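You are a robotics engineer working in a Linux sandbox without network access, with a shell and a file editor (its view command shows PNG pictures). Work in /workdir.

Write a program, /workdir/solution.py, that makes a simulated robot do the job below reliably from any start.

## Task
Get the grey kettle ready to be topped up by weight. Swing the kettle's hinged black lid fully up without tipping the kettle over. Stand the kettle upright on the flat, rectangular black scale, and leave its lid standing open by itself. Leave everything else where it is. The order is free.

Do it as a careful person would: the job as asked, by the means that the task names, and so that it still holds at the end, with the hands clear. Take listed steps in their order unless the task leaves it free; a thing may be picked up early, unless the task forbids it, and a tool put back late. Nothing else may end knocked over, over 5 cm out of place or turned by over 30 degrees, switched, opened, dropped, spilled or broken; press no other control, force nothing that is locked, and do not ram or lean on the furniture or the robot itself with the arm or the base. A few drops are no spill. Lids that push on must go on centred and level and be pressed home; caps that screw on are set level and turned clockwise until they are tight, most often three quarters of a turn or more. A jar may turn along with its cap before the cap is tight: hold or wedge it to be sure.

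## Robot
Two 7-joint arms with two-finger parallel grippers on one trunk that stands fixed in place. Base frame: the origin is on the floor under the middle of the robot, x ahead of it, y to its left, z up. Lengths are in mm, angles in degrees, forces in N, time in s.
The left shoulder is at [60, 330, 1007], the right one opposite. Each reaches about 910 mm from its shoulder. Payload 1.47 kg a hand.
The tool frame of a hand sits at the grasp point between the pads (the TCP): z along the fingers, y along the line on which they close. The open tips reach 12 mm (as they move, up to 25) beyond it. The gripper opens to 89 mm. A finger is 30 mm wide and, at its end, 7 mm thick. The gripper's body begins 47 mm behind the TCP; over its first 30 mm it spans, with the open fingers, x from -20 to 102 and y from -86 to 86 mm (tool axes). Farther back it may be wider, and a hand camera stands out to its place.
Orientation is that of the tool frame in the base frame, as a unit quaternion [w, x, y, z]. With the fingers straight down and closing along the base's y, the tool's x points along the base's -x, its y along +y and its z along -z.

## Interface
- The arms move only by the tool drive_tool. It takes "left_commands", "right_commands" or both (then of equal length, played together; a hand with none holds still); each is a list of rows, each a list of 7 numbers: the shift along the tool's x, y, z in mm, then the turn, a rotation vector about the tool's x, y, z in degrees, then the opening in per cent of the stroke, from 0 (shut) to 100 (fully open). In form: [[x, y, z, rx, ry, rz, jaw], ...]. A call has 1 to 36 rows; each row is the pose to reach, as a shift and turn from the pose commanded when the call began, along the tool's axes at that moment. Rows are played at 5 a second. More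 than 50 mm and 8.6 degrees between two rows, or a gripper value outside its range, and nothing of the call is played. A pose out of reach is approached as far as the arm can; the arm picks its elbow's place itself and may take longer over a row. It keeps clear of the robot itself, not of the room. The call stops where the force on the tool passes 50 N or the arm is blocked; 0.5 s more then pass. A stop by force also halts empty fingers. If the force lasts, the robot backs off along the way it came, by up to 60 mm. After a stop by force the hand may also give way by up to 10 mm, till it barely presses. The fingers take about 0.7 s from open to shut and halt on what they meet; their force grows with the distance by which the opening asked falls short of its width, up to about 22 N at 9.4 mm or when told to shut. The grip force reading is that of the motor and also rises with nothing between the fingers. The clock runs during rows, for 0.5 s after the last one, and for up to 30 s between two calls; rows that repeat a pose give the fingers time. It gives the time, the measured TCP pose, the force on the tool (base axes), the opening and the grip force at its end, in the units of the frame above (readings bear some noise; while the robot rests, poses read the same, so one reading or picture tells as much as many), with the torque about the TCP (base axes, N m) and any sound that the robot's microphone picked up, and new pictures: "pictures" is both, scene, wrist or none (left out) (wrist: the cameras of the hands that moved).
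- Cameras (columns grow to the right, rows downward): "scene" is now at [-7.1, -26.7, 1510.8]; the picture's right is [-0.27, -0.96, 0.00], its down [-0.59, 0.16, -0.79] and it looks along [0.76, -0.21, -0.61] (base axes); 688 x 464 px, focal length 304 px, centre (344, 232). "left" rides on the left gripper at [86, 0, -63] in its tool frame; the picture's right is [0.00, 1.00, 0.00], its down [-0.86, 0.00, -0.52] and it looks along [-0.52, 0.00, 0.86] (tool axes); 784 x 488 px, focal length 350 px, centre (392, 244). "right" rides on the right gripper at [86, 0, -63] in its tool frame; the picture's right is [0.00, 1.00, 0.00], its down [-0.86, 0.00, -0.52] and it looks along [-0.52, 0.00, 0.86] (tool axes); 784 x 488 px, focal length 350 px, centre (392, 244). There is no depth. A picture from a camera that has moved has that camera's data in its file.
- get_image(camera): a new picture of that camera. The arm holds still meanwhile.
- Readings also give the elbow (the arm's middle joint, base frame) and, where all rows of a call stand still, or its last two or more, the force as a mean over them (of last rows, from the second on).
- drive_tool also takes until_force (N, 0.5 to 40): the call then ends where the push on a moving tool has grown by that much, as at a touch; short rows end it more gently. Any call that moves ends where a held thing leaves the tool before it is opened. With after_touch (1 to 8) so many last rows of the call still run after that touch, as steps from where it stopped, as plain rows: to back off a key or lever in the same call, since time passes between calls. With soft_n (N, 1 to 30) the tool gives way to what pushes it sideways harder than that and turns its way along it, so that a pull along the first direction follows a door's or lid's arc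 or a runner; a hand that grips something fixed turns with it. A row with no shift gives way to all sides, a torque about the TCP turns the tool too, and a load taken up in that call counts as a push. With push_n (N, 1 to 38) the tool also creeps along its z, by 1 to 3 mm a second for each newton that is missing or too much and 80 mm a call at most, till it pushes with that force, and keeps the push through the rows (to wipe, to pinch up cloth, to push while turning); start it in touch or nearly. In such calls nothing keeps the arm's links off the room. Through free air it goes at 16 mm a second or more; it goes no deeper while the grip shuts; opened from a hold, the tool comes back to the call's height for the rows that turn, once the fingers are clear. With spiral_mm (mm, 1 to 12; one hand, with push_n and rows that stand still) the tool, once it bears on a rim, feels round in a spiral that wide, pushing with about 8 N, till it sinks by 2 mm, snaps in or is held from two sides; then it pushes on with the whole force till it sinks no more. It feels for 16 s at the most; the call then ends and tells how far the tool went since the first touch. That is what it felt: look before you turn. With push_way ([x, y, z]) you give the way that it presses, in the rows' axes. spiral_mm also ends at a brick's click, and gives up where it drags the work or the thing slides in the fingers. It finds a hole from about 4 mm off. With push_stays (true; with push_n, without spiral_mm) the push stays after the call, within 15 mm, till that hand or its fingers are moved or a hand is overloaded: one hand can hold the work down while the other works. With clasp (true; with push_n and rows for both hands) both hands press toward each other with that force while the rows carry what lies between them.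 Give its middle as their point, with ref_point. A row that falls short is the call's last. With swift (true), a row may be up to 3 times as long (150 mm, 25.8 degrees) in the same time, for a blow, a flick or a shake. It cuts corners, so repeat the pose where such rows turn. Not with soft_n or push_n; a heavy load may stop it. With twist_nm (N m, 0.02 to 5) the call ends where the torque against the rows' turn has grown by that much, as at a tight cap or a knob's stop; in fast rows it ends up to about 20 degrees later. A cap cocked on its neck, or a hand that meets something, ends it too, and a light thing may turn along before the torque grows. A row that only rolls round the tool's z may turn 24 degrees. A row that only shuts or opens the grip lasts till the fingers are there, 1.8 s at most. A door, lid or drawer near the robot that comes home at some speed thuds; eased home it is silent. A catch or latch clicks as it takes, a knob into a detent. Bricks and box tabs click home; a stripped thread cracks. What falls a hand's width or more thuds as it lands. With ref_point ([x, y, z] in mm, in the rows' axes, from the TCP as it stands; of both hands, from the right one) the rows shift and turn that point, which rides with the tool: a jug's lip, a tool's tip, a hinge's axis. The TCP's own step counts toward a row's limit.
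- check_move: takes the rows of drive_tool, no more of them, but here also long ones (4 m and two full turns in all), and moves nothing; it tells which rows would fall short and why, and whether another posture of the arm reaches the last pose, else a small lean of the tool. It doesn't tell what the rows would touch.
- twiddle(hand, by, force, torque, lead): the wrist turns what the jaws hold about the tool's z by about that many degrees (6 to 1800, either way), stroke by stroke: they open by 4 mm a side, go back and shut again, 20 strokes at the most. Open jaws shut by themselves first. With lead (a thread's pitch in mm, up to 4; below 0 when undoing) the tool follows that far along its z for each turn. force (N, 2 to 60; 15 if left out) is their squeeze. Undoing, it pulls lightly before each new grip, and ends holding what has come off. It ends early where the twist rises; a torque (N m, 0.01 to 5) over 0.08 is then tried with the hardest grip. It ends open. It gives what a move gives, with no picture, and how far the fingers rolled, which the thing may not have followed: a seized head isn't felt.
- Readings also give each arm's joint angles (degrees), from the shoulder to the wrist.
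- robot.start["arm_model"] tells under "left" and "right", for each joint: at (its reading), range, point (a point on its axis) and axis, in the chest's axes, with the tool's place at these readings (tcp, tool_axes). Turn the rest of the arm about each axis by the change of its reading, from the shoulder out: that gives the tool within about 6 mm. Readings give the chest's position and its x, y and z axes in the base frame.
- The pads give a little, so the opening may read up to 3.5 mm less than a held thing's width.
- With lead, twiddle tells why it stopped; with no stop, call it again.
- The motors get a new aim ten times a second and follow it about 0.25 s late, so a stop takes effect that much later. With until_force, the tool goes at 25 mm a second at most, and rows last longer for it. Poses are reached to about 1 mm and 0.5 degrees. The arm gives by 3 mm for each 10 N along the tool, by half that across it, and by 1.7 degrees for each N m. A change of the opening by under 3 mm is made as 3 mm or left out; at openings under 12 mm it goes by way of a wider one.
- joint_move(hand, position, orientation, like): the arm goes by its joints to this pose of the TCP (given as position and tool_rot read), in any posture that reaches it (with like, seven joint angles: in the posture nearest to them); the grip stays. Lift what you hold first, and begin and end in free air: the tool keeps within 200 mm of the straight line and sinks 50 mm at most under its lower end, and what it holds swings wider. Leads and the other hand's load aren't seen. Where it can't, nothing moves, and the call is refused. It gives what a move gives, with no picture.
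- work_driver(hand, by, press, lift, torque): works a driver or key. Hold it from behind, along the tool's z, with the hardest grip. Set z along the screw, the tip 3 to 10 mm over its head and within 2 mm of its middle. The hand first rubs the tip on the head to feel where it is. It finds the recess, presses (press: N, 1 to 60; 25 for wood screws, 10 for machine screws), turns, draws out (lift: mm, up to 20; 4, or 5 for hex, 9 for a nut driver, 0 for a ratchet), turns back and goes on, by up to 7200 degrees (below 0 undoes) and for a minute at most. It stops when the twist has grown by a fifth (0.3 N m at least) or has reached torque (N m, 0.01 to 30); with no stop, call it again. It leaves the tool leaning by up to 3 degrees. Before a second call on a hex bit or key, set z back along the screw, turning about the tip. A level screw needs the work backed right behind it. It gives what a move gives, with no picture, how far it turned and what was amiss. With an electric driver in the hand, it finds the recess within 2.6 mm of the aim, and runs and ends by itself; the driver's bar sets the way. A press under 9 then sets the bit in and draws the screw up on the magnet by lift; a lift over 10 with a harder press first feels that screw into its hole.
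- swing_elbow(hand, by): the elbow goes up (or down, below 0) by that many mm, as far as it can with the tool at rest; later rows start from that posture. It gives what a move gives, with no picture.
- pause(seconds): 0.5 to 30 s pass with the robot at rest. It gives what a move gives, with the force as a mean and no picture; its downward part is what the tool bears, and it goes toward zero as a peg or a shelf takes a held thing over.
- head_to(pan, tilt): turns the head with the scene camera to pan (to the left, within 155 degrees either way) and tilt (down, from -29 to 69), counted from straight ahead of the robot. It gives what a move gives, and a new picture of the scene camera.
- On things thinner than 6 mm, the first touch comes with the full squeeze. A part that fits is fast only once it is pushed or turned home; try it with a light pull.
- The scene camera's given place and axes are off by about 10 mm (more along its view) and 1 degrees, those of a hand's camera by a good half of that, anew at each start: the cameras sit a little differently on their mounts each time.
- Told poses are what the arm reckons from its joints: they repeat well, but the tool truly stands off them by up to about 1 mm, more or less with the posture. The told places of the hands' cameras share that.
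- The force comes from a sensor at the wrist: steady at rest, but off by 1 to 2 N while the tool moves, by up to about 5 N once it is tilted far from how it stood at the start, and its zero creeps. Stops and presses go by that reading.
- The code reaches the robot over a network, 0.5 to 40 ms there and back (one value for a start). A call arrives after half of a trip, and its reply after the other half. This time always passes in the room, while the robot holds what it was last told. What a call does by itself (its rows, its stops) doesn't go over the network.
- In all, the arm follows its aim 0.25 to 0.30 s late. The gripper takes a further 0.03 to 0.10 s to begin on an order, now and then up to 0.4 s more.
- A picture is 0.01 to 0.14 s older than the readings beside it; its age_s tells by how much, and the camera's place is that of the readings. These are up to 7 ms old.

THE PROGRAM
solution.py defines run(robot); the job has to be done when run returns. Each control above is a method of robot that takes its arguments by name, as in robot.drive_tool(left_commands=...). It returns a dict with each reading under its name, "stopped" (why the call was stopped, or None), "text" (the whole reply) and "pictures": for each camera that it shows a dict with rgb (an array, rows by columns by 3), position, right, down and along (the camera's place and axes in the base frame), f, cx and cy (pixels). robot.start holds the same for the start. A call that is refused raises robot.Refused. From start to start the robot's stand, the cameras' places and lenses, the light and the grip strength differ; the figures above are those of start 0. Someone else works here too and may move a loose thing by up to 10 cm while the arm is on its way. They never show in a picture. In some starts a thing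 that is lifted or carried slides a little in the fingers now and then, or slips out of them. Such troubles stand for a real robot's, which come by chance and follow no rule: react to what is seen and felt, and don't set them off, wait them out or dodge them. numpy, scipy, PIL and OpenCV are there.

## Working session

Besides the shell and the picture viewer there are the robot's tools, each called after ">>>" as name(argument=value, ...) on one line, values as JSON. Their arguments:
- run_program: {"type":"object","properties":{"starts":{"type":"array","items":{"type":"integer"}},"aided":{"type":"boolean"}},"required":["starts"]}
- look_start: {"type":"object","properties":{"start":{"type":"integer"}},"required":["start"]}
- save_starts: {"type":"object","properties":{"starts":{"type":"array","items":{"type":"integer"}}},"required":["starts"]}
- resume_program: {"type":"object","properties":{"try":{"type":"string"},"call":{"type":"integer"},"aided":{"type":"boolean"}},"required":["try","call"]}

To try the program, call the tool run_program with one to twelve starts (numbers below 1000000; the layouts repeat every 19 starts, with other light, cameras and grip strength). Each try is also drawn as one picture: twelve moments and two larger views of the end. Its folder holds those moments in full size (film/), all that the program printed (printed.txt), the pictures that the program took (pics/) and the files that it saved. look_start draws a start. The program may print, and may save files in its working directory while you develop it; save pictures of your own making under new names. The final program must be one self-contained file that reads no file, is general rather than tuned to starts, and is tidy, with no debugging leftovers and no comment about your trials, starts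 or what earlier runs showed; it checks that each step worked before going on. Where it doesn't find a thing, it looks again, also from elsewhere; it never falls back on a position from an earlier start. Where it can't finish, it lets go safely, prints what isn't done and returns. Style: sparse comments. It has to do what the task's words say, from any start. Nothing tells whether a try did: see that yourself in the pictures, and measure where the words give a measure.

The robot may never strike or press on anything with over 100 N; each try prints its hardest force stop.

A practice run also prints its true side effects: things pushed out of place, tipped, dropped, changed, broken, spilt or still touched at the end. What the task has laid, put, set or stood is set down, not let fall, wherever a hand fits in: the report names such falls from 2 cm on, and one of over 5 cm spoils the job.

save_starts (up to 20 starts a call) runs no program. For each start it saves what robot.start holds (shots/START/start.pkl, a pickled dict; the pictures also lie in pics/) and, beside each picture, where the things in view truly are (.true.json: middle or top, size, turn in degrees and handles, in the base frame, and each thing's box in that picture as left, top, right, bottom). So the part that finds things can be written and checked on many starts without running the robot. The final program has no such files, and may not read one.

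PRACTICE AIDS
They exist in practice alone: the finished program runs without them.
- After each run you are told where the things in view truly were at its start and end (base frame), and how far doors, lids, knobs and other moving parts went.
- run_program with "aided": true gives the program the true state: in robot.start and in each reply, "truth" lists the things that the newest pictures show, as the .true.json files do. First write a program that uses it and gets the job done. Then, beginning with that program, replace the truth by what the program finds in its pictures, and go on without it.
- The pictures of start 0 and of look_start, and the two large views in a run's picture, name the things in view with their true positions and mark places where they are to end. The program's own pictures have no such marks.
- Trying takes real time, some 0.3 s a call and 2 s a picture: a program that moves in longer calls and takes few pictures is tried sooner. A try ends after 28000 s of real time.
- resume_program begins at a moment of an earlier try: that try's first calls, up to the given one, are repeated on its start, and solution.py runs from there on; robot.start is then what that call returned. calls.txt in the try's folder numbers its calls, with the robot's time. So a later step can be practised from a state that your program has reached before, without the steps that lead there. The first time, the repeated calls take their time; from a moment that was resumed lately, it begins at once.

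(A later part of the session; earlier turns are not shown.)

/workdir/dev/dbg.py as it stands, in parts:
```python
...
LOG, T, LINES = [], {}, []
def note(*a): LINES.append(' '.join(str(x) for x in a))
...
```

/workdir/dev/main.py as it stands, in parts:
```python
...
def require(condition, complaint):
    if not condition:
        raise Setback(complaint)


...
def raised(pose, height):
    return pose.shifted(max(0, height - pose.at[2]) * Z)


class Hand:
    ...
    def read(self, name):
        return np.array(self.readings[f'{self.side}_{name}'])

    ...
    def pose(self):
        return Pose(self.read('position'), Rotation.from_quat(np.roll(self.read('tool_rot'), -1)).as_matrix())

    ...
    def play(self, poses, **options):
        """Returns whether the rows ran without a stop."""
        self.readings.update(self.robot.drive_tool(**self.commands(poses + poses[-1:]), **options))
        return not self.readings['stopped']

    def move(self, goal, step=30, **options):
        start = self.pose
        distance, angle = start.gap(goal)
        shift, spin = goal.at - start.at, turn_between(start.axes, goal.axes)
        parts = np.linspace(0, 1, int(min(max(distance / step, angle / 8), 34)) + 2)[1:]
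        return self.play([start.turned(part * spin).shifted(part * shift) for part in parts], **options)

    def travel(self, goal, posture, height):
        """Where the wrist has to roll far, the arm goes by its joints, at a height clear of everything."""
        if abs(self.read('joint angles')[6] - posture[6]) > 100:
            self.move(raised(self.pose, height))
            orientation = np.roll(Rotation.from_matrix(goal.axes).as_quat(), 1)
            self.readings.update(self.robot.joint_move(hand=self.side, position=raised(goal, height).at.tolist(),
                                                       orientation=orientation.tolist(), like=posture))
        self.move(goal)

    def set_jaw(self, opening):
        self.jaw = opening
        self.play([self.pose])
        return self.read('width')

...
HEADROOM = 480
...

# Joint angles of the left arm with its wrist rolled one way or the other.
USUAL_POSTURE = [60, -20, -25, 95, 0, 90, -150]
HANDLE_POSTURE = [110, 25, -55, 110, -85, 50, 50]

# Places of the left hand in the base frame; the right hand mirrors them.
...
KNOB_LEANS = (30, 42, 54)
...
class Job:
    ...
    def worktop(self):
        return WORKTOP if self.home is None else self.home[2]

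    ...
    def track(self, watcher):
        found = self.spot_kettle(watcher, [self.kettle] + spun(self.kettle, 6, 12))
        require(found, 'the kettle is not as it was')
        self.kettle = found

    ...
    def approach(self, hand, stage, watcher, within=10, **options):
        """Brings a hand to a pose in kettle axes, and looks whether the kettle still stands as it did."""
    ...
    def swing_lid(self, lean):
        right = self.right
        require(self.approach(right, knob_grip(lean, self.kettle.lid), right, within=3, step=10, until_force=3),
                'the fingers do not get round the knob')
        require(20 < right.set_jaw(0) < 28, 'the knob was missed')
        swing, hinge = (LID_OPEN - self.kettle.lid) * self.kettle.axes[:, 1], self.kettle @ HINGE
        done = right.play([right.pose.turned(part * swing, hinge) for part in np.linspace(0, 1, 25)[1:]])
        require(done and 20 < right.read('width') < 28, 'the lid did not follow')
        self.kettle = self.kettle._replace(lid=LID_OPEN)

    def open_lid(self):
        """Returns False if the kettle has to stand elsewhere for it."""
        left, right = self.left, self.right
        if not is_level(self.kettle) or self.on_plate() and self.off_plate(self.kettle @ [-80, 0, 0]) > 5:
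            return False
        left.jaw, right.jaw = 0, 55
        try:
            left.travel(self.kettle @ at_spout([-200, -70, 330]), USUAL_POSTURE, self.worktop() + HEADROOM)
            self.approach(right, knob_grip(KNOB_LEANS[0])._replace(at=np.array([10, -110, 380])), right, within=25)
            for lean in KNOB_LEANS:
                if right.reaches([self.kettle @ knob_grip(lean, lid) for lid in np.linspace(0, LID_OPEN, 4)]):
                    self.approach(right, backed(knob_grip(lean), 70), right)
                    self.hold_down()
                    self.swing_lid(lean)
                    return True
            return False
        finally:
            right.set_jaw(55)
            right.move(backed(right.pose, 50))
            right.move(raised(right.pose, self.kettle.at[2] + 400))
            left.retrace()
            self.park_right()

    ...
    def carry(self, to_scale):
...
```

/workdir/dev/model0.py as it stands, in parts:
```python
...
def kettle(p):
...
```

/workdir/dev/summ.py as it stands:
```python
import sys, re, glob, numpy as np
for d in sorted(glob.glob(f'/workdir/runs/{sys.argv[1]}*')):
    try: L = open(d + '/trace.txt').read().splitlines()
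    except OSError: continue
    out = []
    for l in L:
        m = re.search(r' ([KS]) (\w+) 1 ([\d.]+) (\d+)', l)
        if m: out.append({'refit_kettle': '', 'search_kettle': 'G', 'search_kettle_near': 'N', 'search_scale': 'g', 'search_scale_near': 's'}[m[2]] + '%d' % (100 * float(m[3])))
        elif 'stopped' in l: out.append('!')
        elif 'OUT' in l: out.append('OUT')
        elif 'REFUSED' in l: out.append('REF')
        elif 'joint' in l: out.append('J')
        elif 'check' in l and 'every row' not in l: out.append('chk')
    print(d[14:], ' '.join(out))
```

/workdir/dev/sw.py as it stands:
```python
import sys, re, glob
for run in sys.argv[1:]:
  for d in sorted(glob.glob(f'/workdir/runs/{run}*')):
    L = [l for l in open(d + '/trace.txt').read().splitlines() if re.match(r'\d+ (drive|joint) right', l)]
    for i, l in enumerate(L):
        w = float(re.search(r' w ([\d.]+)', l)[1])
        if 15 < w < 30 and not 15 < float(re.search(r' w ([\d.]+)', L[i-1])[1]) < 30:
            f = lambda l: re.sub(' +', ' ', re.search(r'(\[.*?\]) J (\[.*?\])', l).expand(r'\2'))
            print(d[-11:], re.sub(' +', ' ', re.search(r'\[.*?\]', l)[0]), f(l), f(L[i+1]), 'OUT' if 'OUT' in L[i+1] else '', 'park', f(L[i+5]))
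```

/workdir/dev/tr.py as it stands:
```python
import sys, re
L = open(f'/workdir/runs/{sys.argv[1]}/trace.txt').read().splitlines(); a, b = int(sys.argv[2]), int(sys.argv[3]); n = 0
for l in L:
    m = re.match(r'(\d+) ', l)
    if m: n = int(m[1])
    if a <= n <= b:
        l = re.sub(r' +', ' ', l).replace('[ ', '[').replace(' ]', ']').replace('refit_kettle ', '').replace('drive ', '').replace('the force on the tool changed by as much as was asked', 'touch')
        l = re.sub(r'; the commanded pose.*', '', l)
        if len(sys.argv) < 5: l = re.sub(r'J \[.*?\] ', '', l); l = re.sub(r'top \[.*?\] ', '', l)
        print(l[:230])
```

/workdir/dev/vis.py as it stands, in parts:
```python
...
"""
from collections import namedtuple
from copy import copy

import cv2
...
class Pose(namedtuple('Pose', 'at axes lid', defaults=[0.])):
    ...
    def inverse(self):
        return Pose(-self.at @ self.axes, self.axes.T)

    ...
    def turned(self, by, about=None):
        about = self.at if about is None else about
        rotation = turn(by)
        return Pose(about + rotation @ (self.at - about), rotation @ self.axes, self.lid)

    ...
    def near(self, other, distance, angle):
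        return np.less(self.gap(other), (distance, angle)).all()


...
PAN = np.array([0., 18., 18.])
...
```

```bash
cd /workdir/dev; export OMP_NUM_THREADS=1 OPENBLAS_NUM_THREADS=1; cat > k4.py <<'E'
import numpy as np, kin
from scipy.optimize import least_squares
from scipy.spatial.transform import Rotation as Rot
G = {}; exec(open('vis.py').read() + open('main.py').read(), G)
Pose, turn, Z, knob_grip = G['Pose'], G['turn'], G['Z'], G['knob_grip']
def swivel(pts):
    s, e, w = pts[1], pts[3], pts[5]; n = (w - s) / np.linalg.norm(w - s)
    up = Z - n * (n @ Z); up /= np.linalg.norm(up); out = np.cross(n, up)
    return np.degrees(np.arctan2((e - s) @ out, (e - s) @ up))
def solve(P, psi, q0, side='right'):
    def res(q):
        p, R, pts, _ = kin.fk(side, q)
        return np.r_[(p - P.at) / 5, Rot.from_matrix(R @ P.axes.T).as_rotvec(degrees=True), swivel(pts) - psi]
    r = least_squares(res, q0); return r.x, np.abs(r.fun).max()
if __name__ == '__main__':
  for q in ([61,7,-34,112,-20,39,-132],[98,-74,-82,142,8,-6,-177],[32,-51,-43,128,18,55,-61],[69.1,-28.1,-26.2,95.1,-12.8,110.2,-138.8]):
    pts = kin.fk('right', q)[2]; print(q, round(swivel(pts)), pts[3].round())
  for at, yaw in (((604,-93),-90), ((650,-20),-86), ((520,-60),-100), ((700,-200),-80), ((700,40),-80)):
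    K = Pose(np.array([*at, 773.]), turn(yaw * Z)); print('kettle', at, yaw)
    q0 = np.array([80,-40,-60,115,-30,50,-120.])
    for psi in (30, 50, 70, 90):
        q, e = solve(K @ knob_grip(30, 0), psi, q0); s = ''; 
        for lid in np.linspace(0, 82, 13):
            q, e = solve(K @ knob_grip(30, lid), psi, q)
            if lid in (0, 41, 82): s += f' {q.round().astype(int).tolist()}' + ('!' if e > .5 else '')
        print('  ', psi, s, kin.fk('right', q)[2][3].round())
E
python3 k4.py
```

```text
[61, 7, -34, 112, -20, 39, -132] -4 [ 124. -275. 1292.]
[98, -74, -82, 142, 8, -6, -177] 76 [ 150. -600. 1095.]
[32, -51, -43, 128, 18, 55, -61] 54 [ -94. -468. 1221.]
[69.1, -28.1, -26.2, 95.1, -12.8, 110.2, -138.8] 28 [  47. -428. 1288.]
kettle (604, -93) -90
   30  [137, -27, -97, 109, -57, 53, -116] [100, -28, -79, 128, -2, 15, -155] [94, -28, -89, 128, 87, 41, -228] [ 123. -464. 1265.]
   50  [136, -44, -86, 108, -73, 67, -110] [106, -46, -82, 125, -46, 23, -123] [96, -47, -84, 129, 73, 24, -224] [ 133. -534. 1211.]
   70  [139, -60, -77, 107, -86, 82, -108] [111, -64, -78, 122, -69, 37, -110] [98, -67, -80, 134, 41, 8, -202] [ 149. -586. 1130.]
   90  [145, -76, -68, 107, -99, 98, -108] [116, -81, -71, 121, -83, 53, -106] [101, -89, -88, 133, -49, 10, -133] [ 165. -608. 1013.]
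kettle (650, -20) -86
   30  [166, -32, -120, 91, -55, 55, -121] [133, -29, -104, 112, -4, 17, -153] [125, -31, -109, 114, 87, 38, -226] [ 194. -437. 1250.]
   50  [158, -46, -101, 90, -73, 67, -116] [129, -47, -95, 109, -45, 25, -125] [119, -48, -95, 115, 72, 22, -222] [ 211. -498. 1201.]
   70  [157, -61, -86, 89, -88, 81, -114] [130, -64, -85, 107, -69, 38, -113] [117, -67, -87, 120, 36, 8, -199] [ 230. -544. 1126.]
   90  [160, -75, -74, 90, -103, 94, -115] [133, -80, -75, 106, -84, 53, -109] [118, -89, -88, 118, -48, 11, -134] [ 246. -562. 1014.]
kettle (520, -60) -100
   30  [132, -26, -82, 116, -59, 64, -96] [82, -32, -58, 141, -51, 12, -96] [96, -30, -99, 153, -60, -47, -92] [ 129. -478. 1256.]
   50  [138, -43, -77, 115, -73, 79, -90] [96, -48, -66, 138, -75, 28, -81] [81, -50, -62, 145, -233, 12, 93] [  72. -543. 1214.]
   70  [144, -60, -71, 114, -85, 95, -88] [106, -65, -66, 137, -87, 46, -78] [91, -66, -74, 137, -193, 0, 36] [ 117. -591. 1138.]
   90  [151, -76, -64, 114, -97, 111, -88] [114, -83, -63, 138, -96, 63, -78] [92, -89, -87, 145, -128, 11, -53] [ 124. -621. 1013.]
kettle (700, -200) -80
   30  [136, -30, -112, 101, -46, 43, -149] [125, -31, -114, 99, 20, 40, -191] [128, -41, -132, 90, 62, 65, -209] [ 226. -478. 1205.]
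   50  [130, -46, -96, 99, -65, 55, -140] [117, -47, -99, 99, -10, 39, -172] [117, -54, -111, 92, 42, 54, -201] [ 216. -528. 1165.]
   70  [131, -61, -84, 98, -81, 69, -136] [117, -63, -88, 97, -37, 45, -155] [112, -69, -97, 94, 18, 46, -188] [ 213. -566. 1105.]
   90  [134, -76, -73, 98, -95, 83, -136] [119, -79, -77, 95, -58, 56, -145] [112, -86, -85, 94, -10, 45, -171] [ 218. -581. 1032.]
kettle (700, 40) -80
   30  [186, -42, -135, 70, -51, 57, -133] [160, -36, -125, 91, 2, 25, -161] [151, -38, -128, 94, 78, 41, -217] [ 261. -396. 1216.]
   50  [178, -52, -113, 68, -70, 67, -128] [150, -50, -107, 90, -34, 30, -139] [140, -52, -108, 96, 58, 28, -210] [ 277. -446. 1174.]
   70  [175, -63, -95, 68, -87, 77, -126] [148, -65, -93, 87, -59, 40, -127] [135, -69, -95, 100, 23, 17, -189] [ 292. -485. 1110.]
   90  [175, -74, -79, 68, -104, 88, -127] [149, -79, -79, 86, -78, 53, -122] [135, -88, -87, 99, -30, 18, -152] [ 305. -499. 1022.]
```

```bash
cd /workdir; export OMP_NUM_THREADS=1 OPENBLAS_NUM_THREADS=1; for s in 35 38 39; do echo == $s; python3 dev/tr.py 017_start$s 42 66 | cut -c1-210; done
```

```text
== 35
43 left t 72.8 [568.6 -181. 953.4] F [-0.4 -0.2 0.4] w 53.2 
 K 1 0.71 197 [582.7 -95.6 772.7] tilt 0.2 lid 81.8 err [0.1 -0.3 -0.3] [0. 0.2 -0.3] low 772 true tilt 0 low 773 lid 82.0 1.1
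45 pause [-0.4 -0.2 0.4]
46 left t 77.2 [568.9 -180.9 952.6] F [-0.4 -0.2 -1.4] w 25.8 
47 right t 81.6 [467.7 117.6 1218.5] F [0.6 0.1 -0.4] w 88.5 
 S search_scale_near 1 1.0 117 [611.5 124.3 770.3] tilt 0.0 lid 0.0 err [2.4 1.1 -2.7] true [627.0, 121.0] 0.1
49 left t 83.8 [568.8 -180.4 986.3] F [-0.2 -0.2 0.1] w 0.0 stopped in row 7 (left hand): the held thing left the tool
50 left t 86.4 [552.6 -200.1 987.2] F [-0.1 -0.2 0.2] w 0.0 
51 left t 88.0 [493.5 -197. 996.] F [-0.3 -0.2 0.3] w 0.0 
52 right t 92.4 [429. -397. 1221.4] F [0.6 0.2 -0.3] w 88.9 
53 left t 93.8 [415.9 -183.2 1015.9] F [-0.3 -0.3 0.3] w 0.0 
54 left t 95.4 [385.2 -154.1 1097.1] F [-0.1 -0.1 0.2] w 0.0 
55 left t 97.0 [390.9 -112.8 1196.6] F [-0.2 -0.1 0.3] w 0.0 
 K search_kettle_near 1 0.87 187 [598.2 -113.8 773.6] tilt 0.4 lid 0.6 err [-2.1 -5.1 0.6] [-0.3 -0.2 -0.6] low 773 true tilt 0 low 773 lid 2.8 1.9
 K search_kettle_near 1 0.9 108 [604.2 -110. 778.2] tilt 1.0 lid 0.4 err [4. -1.3 5.2] [0.3 -0.9 -0.5] low 777 true tilt 0 low 773 lid 2.8 2.0
 S search_scale_near 1 0.81 100 [609.8 117.1 768.7] tilt 0.0 lid 0.0 err [0.7 -6.4 -4.3] true [627.0, 121.0] 0.1
 S search_scale_near 1 0.9 54 [613.2 125.3 770.4] tilt 0.0 lid 0.0 err [4.1 2.1 -2.6] true [627.0, 121.0] 0.1
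58 left t 102.4 [390.7 -113.5 1252.2] F [-0.3 -0.1 0.5] w 0.0 
59 joint left t 106.4 [495.1 74. 1252.2] F [-0.1 0. 0.3] w 0.0 
60 left t 108.3 [493.8 72.3 1101.4] F [-0.3 0.2 0.2] w 0.0 
61 right t 113.1 [489.7 -139. 1154.2] F [0.2 0.4 0.] w 48.6 
 K 1 0.98 165 [601.6 -106.1 774.5] tilt 0.6 lid 1.1 err [1.3 2.6 1.5] [0.4 -0.5 -0.1] low 774 true tilt 0 low 773 lid 2.8 0.3
63 check every row is in reach
64 right t 115.2 [559.1 -102.9 1076.2] F [0.2 0.5 0.] w 48.3 
 K 1 0.9 217 [601.3 -105.4 775.1] tilt 0.6 lid 1.9 err [1. 3.2 2.1] [0.2 -0.6 0.3] low 774 true tilt 0 low 773 lid 2.8 0.5
66 left t 117.4 [550.1 16.6 1025.2] F [-0.2 -0.1 0.4] w 0.0 
 K 1 0.91 216 [600.9 -105.8 774.8] tilt 0.6 lid 2.1 err [0.6 2.8 1.8] [0.1 -0.5 0.4] low 774 true tilt 0 low 773 lid 2.8 0.7
== 38
43 left t 73.9 [628.9 -221.2 952.8] F [-1.6 0.4 2.3] w 53.2 
 K 1 0.8 226 [638.4 -136.9 772.2] tilt 0.4 lid 81.8 err [-0.3 -1.3 -0.8] [-0.3 0.2 0.1] low 772 true tilt 0 low 773 lid 82.0 1.1
45 pause [-1.7 0.3 2.3]
46 left t 78.1 [628.6 -221.3 952.] F [-1.9 0.1 0.9] w 26.0 
47 right t 82.5 [510.5 76. 1216.9] F [0.2 0. 0.2] w 88.8 
 S search_scale_near 1 1.0 118 [658. 85.4 769.4] tilt 0.0 lid 0.0 err [0.9 1.9 -3.6] true [675.0, 82.0] 0.1
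49 left t 84.5 [628.2 -222.2 983.8] F [-1.7 -0.1 -6.6] w 25.6 
 K 1 0.91 207 [638.7 -142.9 802.4] tilt 1.9 lid 81.5 err [0.3 -4.7 2.4] [-1.9 0. -0.1] low 800 true tilt 1 low 800 lid 81.9 1.1
 S search_scale_near 1 1.0 118 [657.8 85.1 768.9] tilt 0.0 lid 0.0 err [0.8 1.6 -4.1] true [675.0, 82.0] 0.1
52 left t 86.9 [632.4 -218.8 991.4] F [-1.8 0.4 2.4] w 26.7 stopped in row 2 (left hand): touch
 K 1 0.89 170 [658.8 -139.7 775.3] tilt 2.4 lid 0.0 err [3.9 1.9 2.3] [0.7 -2.3 0.7] low 772 true tilt 0 low 773 lid 2.9 1.1
54 pause [-1.5 -0.2 1.7]
55 left t 91.6 [616. -238.4 986.1] F [-1.4 0.1 2.1] w 0.0 
56 left t 93.3 [556.5 -239.3 994.2] F [-2. -0.1 2.2] w 0.0 
57 right t 97.7 [485.4 -435.4 1220.6] F [0.1 -0.3 0.] w 88.8 
58 left t 99.0 [478.3 -225.2 1015.5] F [-1.3 -0.3 2.] w 0.0 
59 left t 100.7 [447.8 -197.5 1096.2] F [-1.2 -0.5 2.1] w 0.0 
60 left t 102.2 [452. -156.7 1194.2] F [-1.1 -0.6 1.4] w 0.0 
 K search_kettle_near 1 0.88 194 [652.4 -141.8 772.4] tilt 0.1 lid 0.6 err [-2.5 -0.2 -0.6] [-0. 0.1 0.6] low 772 true tilt 0 low 773 lid 2.9 1.7
 K search_kettle_near 1 0.85 109 [655.4 -141.1 777.] tilt 0.6 lid 0.4 err [0.6 0.5 4.] [0.3 -0.5 -0.3] low 776 true tilt 0 low 773 lid 2.9 1.5
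 S search_scale_near 1 0.83 105 [656.5 84.1 767.2] tilt 0.0 lid 0.0 err [-0.5 0.5 -5.8] true [675.0, 82.0] 0.1
 S search_scale_near 1 0.9 55 [659. 89.2 769.] tilt 0.0 lid 0.0 err [2. 5.6 -4.] true [675.0, 82.0] 0.1
63 left t 106.8 [452.2 -156.7 1252.] F [-1.3 -0.4 1.5] w 0.0 
64 joint left t 110.6 [563.3 50.4 1251.] F [1.4 -2.2 0.6] w 0.0 
65 left t 112.3 [563.3 51. 1102.7] F [1.2 -1.9 0.5] w 0.0 
66 right t 117.1 [544.6 -162.4 1153.] F [0.3 -0.2 0.1] w 48.9 
 K 1 0.97 165 [655.3 -141. 773.4] tilt 0.5 lid 1.2 err [0.4 0.7 0.4] [0.1 -0.5 0.] low 773 true tilt 0 low 773 lid 2.9 0.5
== 39
43 left t 73.0 [569.5 -156.4 953.6] F [-0.8 -0.2 -0.2] w 53.1 
 K 1 0.84 223 [577.9 -70. 773.1] tilt 0.2 lid 81.6 err [2.3 0.5 0.1] [0.2 -0.1 -0.7] low 773 true tilt 0 low 773 lid 81.8 0.9
45 pause [-0.9 -0.1 -0.2]
46 left t 77.3 [569.2 -156.8 954.] F [-0.8 0.8 -0.5] w 26.1 
47 right t 81.7 [446.3 147.2 1215.9] F [-0.2 0.3 -0.4] w 88.7 
 S search_scale_near 1 1.0 118 [592.7 155.4 768.] tilt 0.0 lid 0.0 err [1.6 1.1 -5.] true [609.0, 153.0] 0.1
49 left t 84.7 [569.7 -156.3 986.] F [-0.9 -0.1 -9.] w 26.1 
 K 1 0.87 187 [579. -75.3 804.6] tilt 1.6 lid 81.3 err [3.1 -3.8 3.6] [-1.6 -0.2 -0.8] low 802 true tilt 2 low 801 lid 81.9 1.0
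 S search_scale_near 1 1.0 118 [592.7 156.2 767.9] tilt 0.0 lid 0.0 err [1.7 1.9 -5.1] true [609.0, 153.0] 0.1
52 left t 88.5 [595.2 -120.6 987.5] F [-0.5 -1.7 0.] w 27.3 stopped in row 6 (left hand): touch
 K 1 0.6 164 [620.6 -46.9 774.] tilt 0.5 lid 82.0 err [0.5 0.5 1.] [0.4 -0.3 -0.] low 773 true tilt 0 low 773 lid 2.9 0.8
54 pause [-0.5 -0.1 -0.2]
55 left t 92.2 [580.2 -141. 986.] F [-0.5 -0.1 0.] w 0.0 
56 left t 94.0 [521.1 -141.7 994.6] F [-0.5 -0.1 0.2] w 0.0 
57 right t 98.4 [424.6 -373.6 1222.9] F [-0.3 0.6 -0.4] w 88.7 
58 left t 99.8 [442.6 -132.2 1015.1] F [-0.4 -0.2 -0.3] w 0.0 
59 left t 101.3 [410.3 -105. 1095.7] F [-0.6 -0.1 0.] w 0.0 
60 left t 102.9 [413.9 -65.2 1195.4] F [-0.5 -0.3 -0.1] w 0.0 
 K search_kettle_near 1 0.88 183 [622.1 -51.2 773.9] tilt 0.4 lid 0.6 err [1.8 -4.9 0.9] [-0.2 -0.4 -0.6] low 773 true tilt 0 low 773 lid 2.9 1.6
 K search_kettle_near 1 0.9 122 [620.2 -45.5 775.3] tilt 0.5 lid 0.4 err [-0.1 0.8 2.3] [0.1 -0.5 -0.1] low 775 true tilt 0 low 773 lid 2.9 1.6
 S search_scale_near 1 0.81 101 [598. 150.8 767.6] tilt 0.0 lid 0.0 err [6.9 -3.8 -5.4] true [609.0, 153.0] 0.1
 S search_scale_near 1 0.91 53 [591.7 159.2 768.] tilt 0.0 lid 0.0 err [0.7 4.9 -5.] true [609.0, 153.0] 0.1
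63 left t 107.5 [414. -64.9 1251.2] F [-0.6 -0.1 -0.3] w 0.0 
64 joint left t 111.5 [505.6 127.8 1251.3] F [-0.2 -0.3 -0.4] w 0.0 
65 left t 113.2 [505.5 128.3 1102.6] F [-0.4 0. 0.] w 0.0 
66 right t 118.0 [514.8 -84.8 1153.2] F [-0.2 0.3 -0.5] w 48.7 
 K 1 0.99 179 [620.5 -45.5 773.5] tilt 0.5 lid 1.3 err [0.2 0.8 0.5] [0.2 -0.4 0.] low 773 true tilt 0 low 773 lid 2.9 0.6
```

View /workdir/runs/017_start35/film.png

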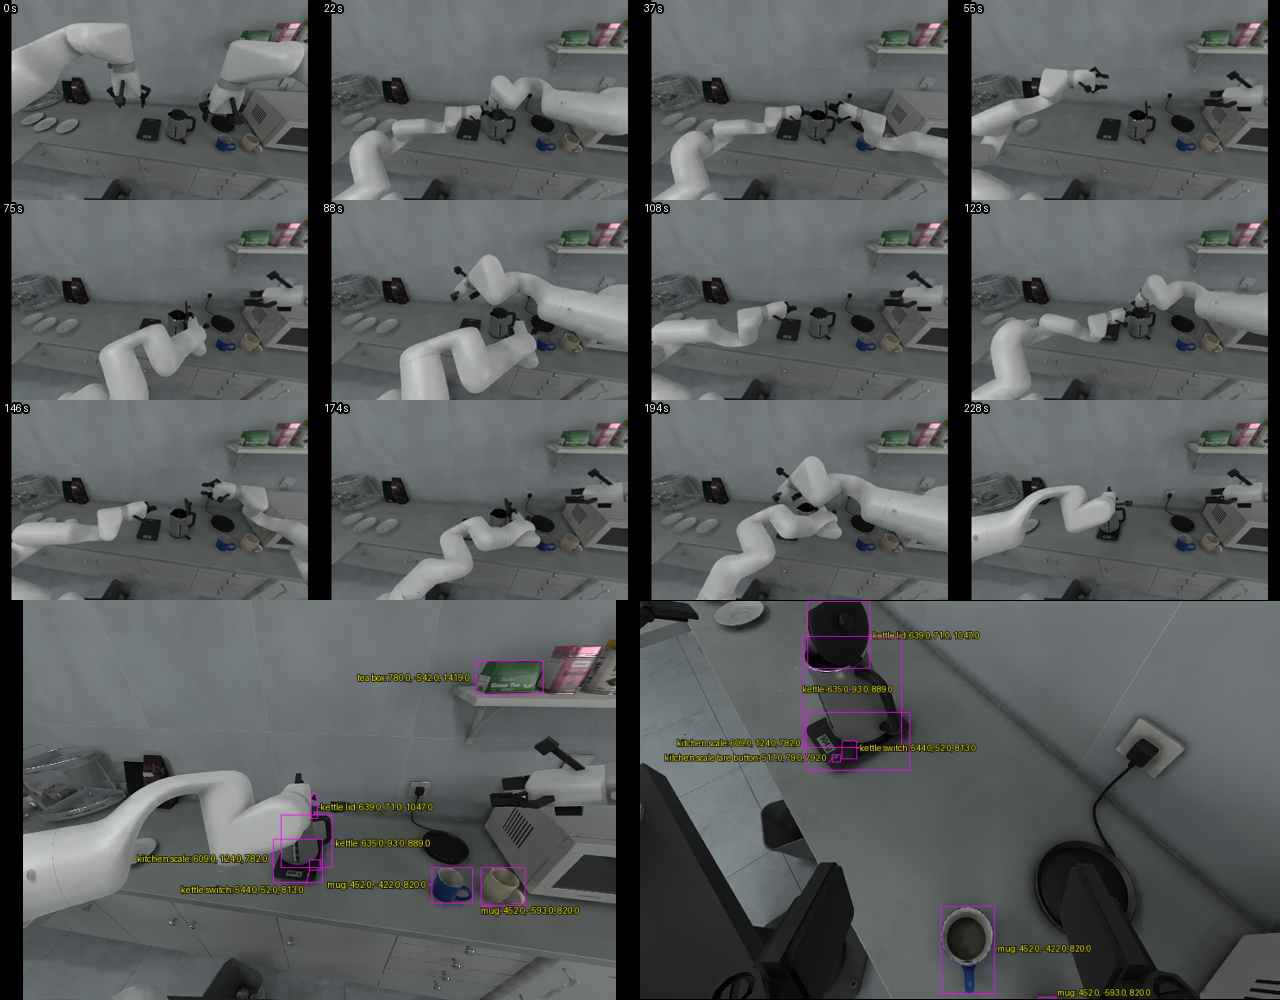

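```bash
cd /workdir; cp dev/main.py dev/main2.py; python3 - <<'E'
s = open('dev/main.py').read()
old = s[s.index("    def travel(self"):s.index("    def set_jaw")]
new = '''    def travel(self, goal, posture, height):
        """Goes by the joints, at a height clear of everything, so as to arrive in a known posture."""
        self.move(raised(self.pose, height))
        orientation = np.roll(Rotation.from_matrix(goal.axes).as_quat(), 1)
        with suppress(self.robot.Refused):
            self.readings.update(self.robot.joint_move(hand=self.side, position=raised(goal, height).at.tolist(),
                                                       orientation=orientation.tolist(), like=posture))
        self.move(goal)

'''
s = s.replace(old, new)
s = s.replace('''# Joint angles of the left arm with its wrist rolled one way or the other.
USUAL_POSTURE = [60, -20, -25, 95, 0, 90, -150]
HANDLE_POSTURE = [110, 25, -55, 110, -85, 50, 50]
''', '''# Joint angles from which the arms do each step without meeting a joint's limit.
USUAL_POSTURE = [60, -20, -25, 95, 0, 90, -150]
KNOB_POSTURE = [125, -45, -80, 105, -60, 80, -115]
HANDLE_POSTURE = [110, 25, -55, 110, -85, 50, 50]
''')
s = s.replace('''            self.approach(right, knob_grip(KNOB_LEANS[0])._replace(at=np.array([10, -110, 380])), right, within=25)
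''', '''            entry = knob_grip(KNOB_LEANS[0])._replace(at=np.array([10, -110, 380]))
            right.travel(self.kettle @ entry, KNOB_POSTURE, self.worktop() + HEADROOM)
            self.track(right)
''')
s = s.replace('''        done = right.play([right.pose.turned(part * swing, hinge) for part in np.linspace(0, 1, 25)[1:]])
        require(done and 20 < right.read('width') < 28, 'the lid did not follow')
''', '''        arc = [right.pose.turned(part * swing, hinge) for part in np.linspace(0, 1, 25)[1:]]
        right.play(arc)
        require(right.pose.near(arc[-1], 10, 5) and 20 < right.read('width') < 28, 'the lid did not follow')
''')
open('dev/main.py', 'w').write(s)
v = open('dev/vis.py').read()
v = v.replace("from collections import namedtuple\n", "from collections import namedtuple\nfrom contextlib import suppress\n")
open('dev/vis.py', 'w').write(v)
E
cat > dev/case.py <<'E'

# constructed states: key = true kettle middle at the start; ('S', dx, dy, yaw) from the pan, ('A', x, y, yaw) absolute
_next = Job.take_next_step
def take_next_step(self):
    if hasattr(self, 'made'): return _next(self)
    self.made = 1
    c = FIRST[0]; case = CASES.get(min(CASES, key=lambda k: np.hypot(k[0] - c[0], k[1] - c[1])))
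    if case is None: return
    if len(case) > 4: self.open_lid()
    home, bear = self.home, self.bear
    self.home = np.array([case[1], case[2], 0.]) + (self.scale @ PAN if case[0] == 'S' else home * Z)
    def b(to_scale, empty):
        bear(to_scale, empty)
        held = self.left.pose.inverse() @ self.kettle
        self.kettle = self.kettle.turned(case[3] * Z); self.left.move(self.kettle @ held.inverse(), step=6)
    self.bear = b
    try: self.carry(False)
    finally: self.home = home; del self.bear; note(self.robot.n, 'CONSTRUCTED', case); print('constructed', case, 'at call', self.robot.n)
Job.take_next_step = take_next_step
FIRST = []
_survey = Job.survey
def survey(self):
    _survey(self)
    if not FIRST: FIRST.append(T['kettle']['centre'])
    elif len(FIRST) == 1: FIRST.append(0); print('state', T['kettle']['centre'], 'tilt', T['kettle']['tilt'], 'lid', T['kettle lid']['now'])
Job.survey = survey
E
cat > dev/c1.py <<'E'
CASES = {(591,-134): ('S', 0, 0, 0), (580,-87): ('S', 20, -45, 8), (608,-137): ('S', 0, -100, 0), (594,-143): ('S', 15, -70, 10), (652,-51): None}
E
cat dev/vis.py dev/main.py dev/dbg.py dev/case.py dev/c1.py > solution.py; python3 -c "import ast;ast.parse(open('/workdir/solution.py').read())"
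```

```text
(no output)
```

>>> run_program(starts=[31,30,32,33,36], aided=true)

```text
start 31: the program ran to its end; ended at 131 s after 85 calls; force stops 0; side effects: none; picture: runs/018_start31/film.png
truly, at the start (base frame, mm): kettle lid middle [651.0, -23.0, 972.0], turned to -0.0 degrees (shut 0.0, open 82.0); kettle middle [652.0, -51.0, 871.0], turned -86.0 degrees; kitchen scale pan top [653.0, 201.0, 791.0], turned -86.0 degrees
truly, at the end (base frame, mm): kettle lid middle [656.0, 149.0, 1047.0], turned to 81.8 degrees (shut 0.0, open 82.0); kettle middle [654.0, 170.0, 889.0], turned -86.0 degrees; kettle switch middle [559.0, 139.0, 813.0], turned to 0.0 degrees (shut 0.0, open 14.0); kitchen scale tare button middle [553.0, 139.0, 792.0], slid to -0.0 (shut 0.0, open 2.0); mug middle [583.0, -365.0, 820.0], turned -121.0 degrees; kitchen scale middle [635.0, 199.0, 782.0], turned -86.0 degrees
truly, parts that move: kettle lid turns from 0 (shut) to 82 (open) degrees: -0 at the start, -0 to 82 on the way, 81.8 at the end; kitchen scale tare button slides from 0 (shut) to 2 (open) mm: -0 at the start, -0 to -0 on the way, -0 at the end; kettle switch turns from 0 (shut) to 14 (open) degrees: -0 at the start, -0 to -0 on the way, 0 at the end; top cutlery unit drawer slides from 0 (shut) to 437 (open) mm: 0 at the start, 0 to 0 on the way, 0 at the end
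state [652.0, -51.0, 871.0] tilt 0 lid -0.0
Done: the kettle stands on the scale with its lid up.
calls 85 t 131.4

start 30: the program ran to its end; ended at 157 s after 106 calls; force stops 0; side effects: none; picture: runs/018_start30/film.png
truly, at the start (base frame, mm): kettle lid middle [593.0, -106.0, 972.0], turned to -0.0 degrees (shut 0.0, open 82.0); kettle middle [591.0, -134.0, 871.0], turned -91.0 degrees; kitchen scale pan top [615.0, 117.0, 791.0], turned -91.0 degrees
truly, at the end (base frame, mm): kettle lid middle [611.0, 63.0, 1047.0], turned to 81.8 degrees (shut 0.0, open 82.0); kettle middle [608.0, 84.0, 889.0], turned -85.0 degrees; kitchen scale middle [597.0, 120.0, 782.0], turned -91.0 degrees; kettle switch middle [514.0, 51.0, 813.0], turned to 0.0 degrees (shut 0.0, open 14.0); kitchen scale tare button middle [510.0, 67.0, 792.0], slid to -0.0 (shut 0.0, open 2.0); clear plastic bag middle [607.0, 567.0, 774.0], its own corners [[463.0, 714.0, 775.0], [495.0, 390.0, 774.0], [752.0, 416.0, 776.0], [720.0, 739.0, 775.0]], 100% lying open
truly, parts that move: kettle lid turns from 0 (shut) to 82 (open) degrees: -0 at the start, -0 to 82 on the way, 81.8 at the end; kettle switch turns from 0 (shut) to 14 (open) degrees: -0 at the start, -0 to -0 on the way, 0 at the end; kitchen scale tare button slides from 0 (shut) to 2 (open) mm: -0 at the start, -0 to -0 on the way, -0 at the end; top cutlery unit drawer slides from 0 (shut) to 437 (open) mm: 0 at the start, 0 to 0 on the way, 0 at the end
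constructed ('S', 0, 0, 0) at call 72
state [609.0, 85.0, 889.0] tilt 0 lid -0.0
Done: the kettle stands on the scale with its lid up.
calls 106 t 157.3

start 32: the program ran to its end; ended at 202 s after 129 calls; force stops 0; side effects: none; picture: runs/018_start32/film.png
truly, at the start (base frame, mm): kettle lid middle [581.0, -59.0, 972.0], turned to -0.0 degrees (shut 0.0, open 82.0); kettle middle [580.0, -87.0, 871.0], turned -91.0 degrees; kitchen scale pan top [603.0, 164.0, 791.0], turned -91.0 degrees; kettle switch middle [483.0, -108.0, 795.0], turned to -0.0 degrees (shut 0.0, open 14.0); kitchen scale tare button middle [498.0, 112.0, 792.0], slid to -0.0 (shut 0.0, open 2.0)
truly, at the end (base frame, mm): kettle lid middle [618.0, 120.0, 1047.0], turned to 81.8 degrees (shut 0.0, open 82.0); kettle middle [613.0, 141.0, 889.0], turned -78.0 degrees; kettle switch middle [524.0, 97.0, 813.0], turned to 0.0 degrees (shut 0.0, open 14.0); kitchen scale tare button middle [499.0, 114.0, 792.0], slid to -0.0 (shut 0.0, open 2.0); kitchen scale middle [585.0, 169.0, 782.0], turned -90.0 degrees
truly, parts that move: kettle lid turns from 0 (shut) to 82 (open) degrees: -0 at the start, -0 to 82 on the way, 81.8 at the end; kettle switch turns from 0 (shut) to 14 (open) degrees: -0 at the start, -0 to -0 on the way, 0 at the end; kitchen scale tare button slides from 0 (shut) to 2 (open) mm: -0 at the start, -0 to -0 on the way, -0 at the end; top cutlery unit drawer slides from 0 (shut) to 437 (open) mm: 0 at the start, 0 to 0 on the way, 0 at the end
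constructed ('S', 20, -45, 8) at call 55
state [624.0, 88.0, 889.0] tilt 0 lid -0.0
Done: the kettle stands on the scale with its lid up.
calls 129 t 202.0

start 33: the program ran to its end; ended at 156 s after 100 calls; force stops 0; side effects: none; picture: runs/018_start33/film.png
truly, at the start (base frame, mm): kettle lid middle [608.0, -109.0, 972.0], turned to -0.0 degrees (shut 0.0, open 82.0); kettle middle [608.0, -137.0, 871.0], turned -89.0 degrees; kitchen scale pan top [621.0, 115.0, 791.0], turned -89.0 degrees
truly, at the end (base frame, mm): kettle lid middle [623.0, 61.0, 1047.0], turned to 81.8 degrees (shut 0.0, open 82.0); kettle middle [622.0, 83.0, 889.0], turned -89.0 degrees; kettle switch middle [526.0, 57.0, 813.0], turned to 0.0 degrees (shut 0.0, open 14.0); kitchen scale tare button middle [518.0, 58.0, 792.0], slid to -0.0 (shut 0.0, open 2.0); mug middle [523.0, -447.0, 820.0], turned -124.0 degrees; kitchen scale middle [603.0, 115.0, 782.0], turned -89.0 degrees; mug middle [546.0, -616.0, 820.0], turned -149.0 degrees
truly, parts that move: kettle lid turns from 0 (shut) to 82 (open) degrees: -0 at the start, -0 to 82 on the way, 81.8 at the end; kettle switch turns from 0 (shut) to 14 (open) degrees: -0 at the start, -0 to -0 on the way, 0 at the end; kitchen scale tare button slides from 0 (shut) to 2 (open) mm: -0 at the start, -0 to -0 on the way, -0 at the end; top cutlery unit drawer slides from 0 (shut) to 437 (open) mm: 0 at the start, 0 to 0 on the way, 0 at the end
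constructed ('S', 0, -100, 0) at call 14
Setback: the kettle is not as it was.
state [658.0, -204.0, 871.0] tilt 0 lid -0.0
Done: the kettle stands on the scale with its lid up.
calls 100 t 156.1

start 36: the program ran to its end; ended at 630 s after 446 calls; force stops 1, the hardest at 50 N; side effects: none; picture: runs/018_start36/film.png
truly, at the start (base frame, mm): kettle lid middle [595.0, -115.0, 972.0], turned to -0.0 degrees (shut 0.0, open 82.0); kettle middle [594.0, -143.0, 871.0], turned -91.0 degrees; kitchen scale pan top [614.0, 108.0, 791.0], turned -91.0 degrees
truly, at the end (base frame, mm): kettle lid middle [593.0, -115.0, 972.0], turned to -0.0 degrees (shut 0.0, open 82.0); kettle middle [568.0, -128.0, 871.0], turned -151.0 degrees; kitchen scale pan top [614.0, 112.0, 791.0], turned -90.0 degrees; kitchen scale tare button middle [510.0, 57.0, 792.0], slid to -0.0 (shut 0.0, open 2.0); kettle switch middle [501.0, -55.0, 795.0], turned to 0.0 degrees (shut 0.0, open 14.0); kitchen scale middle [596.0, 112.0, 782.0], turned -90.0 degrees; mug middle [501.0, -451.0, 820.0], turned -126.0 degrees
truly, parts that move: kettle lid turns from 0 (shut) to 82 (open) degrees: -0 at the start, -0 to -0 on the way, -0 at the end; kettle switch turns from 0 (shut) to 14 (open) degrees: -0 at the start, -0 to -0 on the way, 0 at the end; kitchen scale tare button slides from 0 (shut) to 2 (open) mm: -0 at the start, -0 to -0 on the way, -0 at the end; top cutlery unit drawer slides from 0 (shut) to 437 (open) mm: 0 at the start, 0 to 0 on the way, 0 at the end
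constructed ('S', 15, -70, 10) at call 61
state [504.0, -47.0, 878.0] tilt 10 lid -0.0
Setback: the kettle is not as it was.
Not done: the lid is not up and the kettle is not on the scale.
calls 446 t 629.6
```

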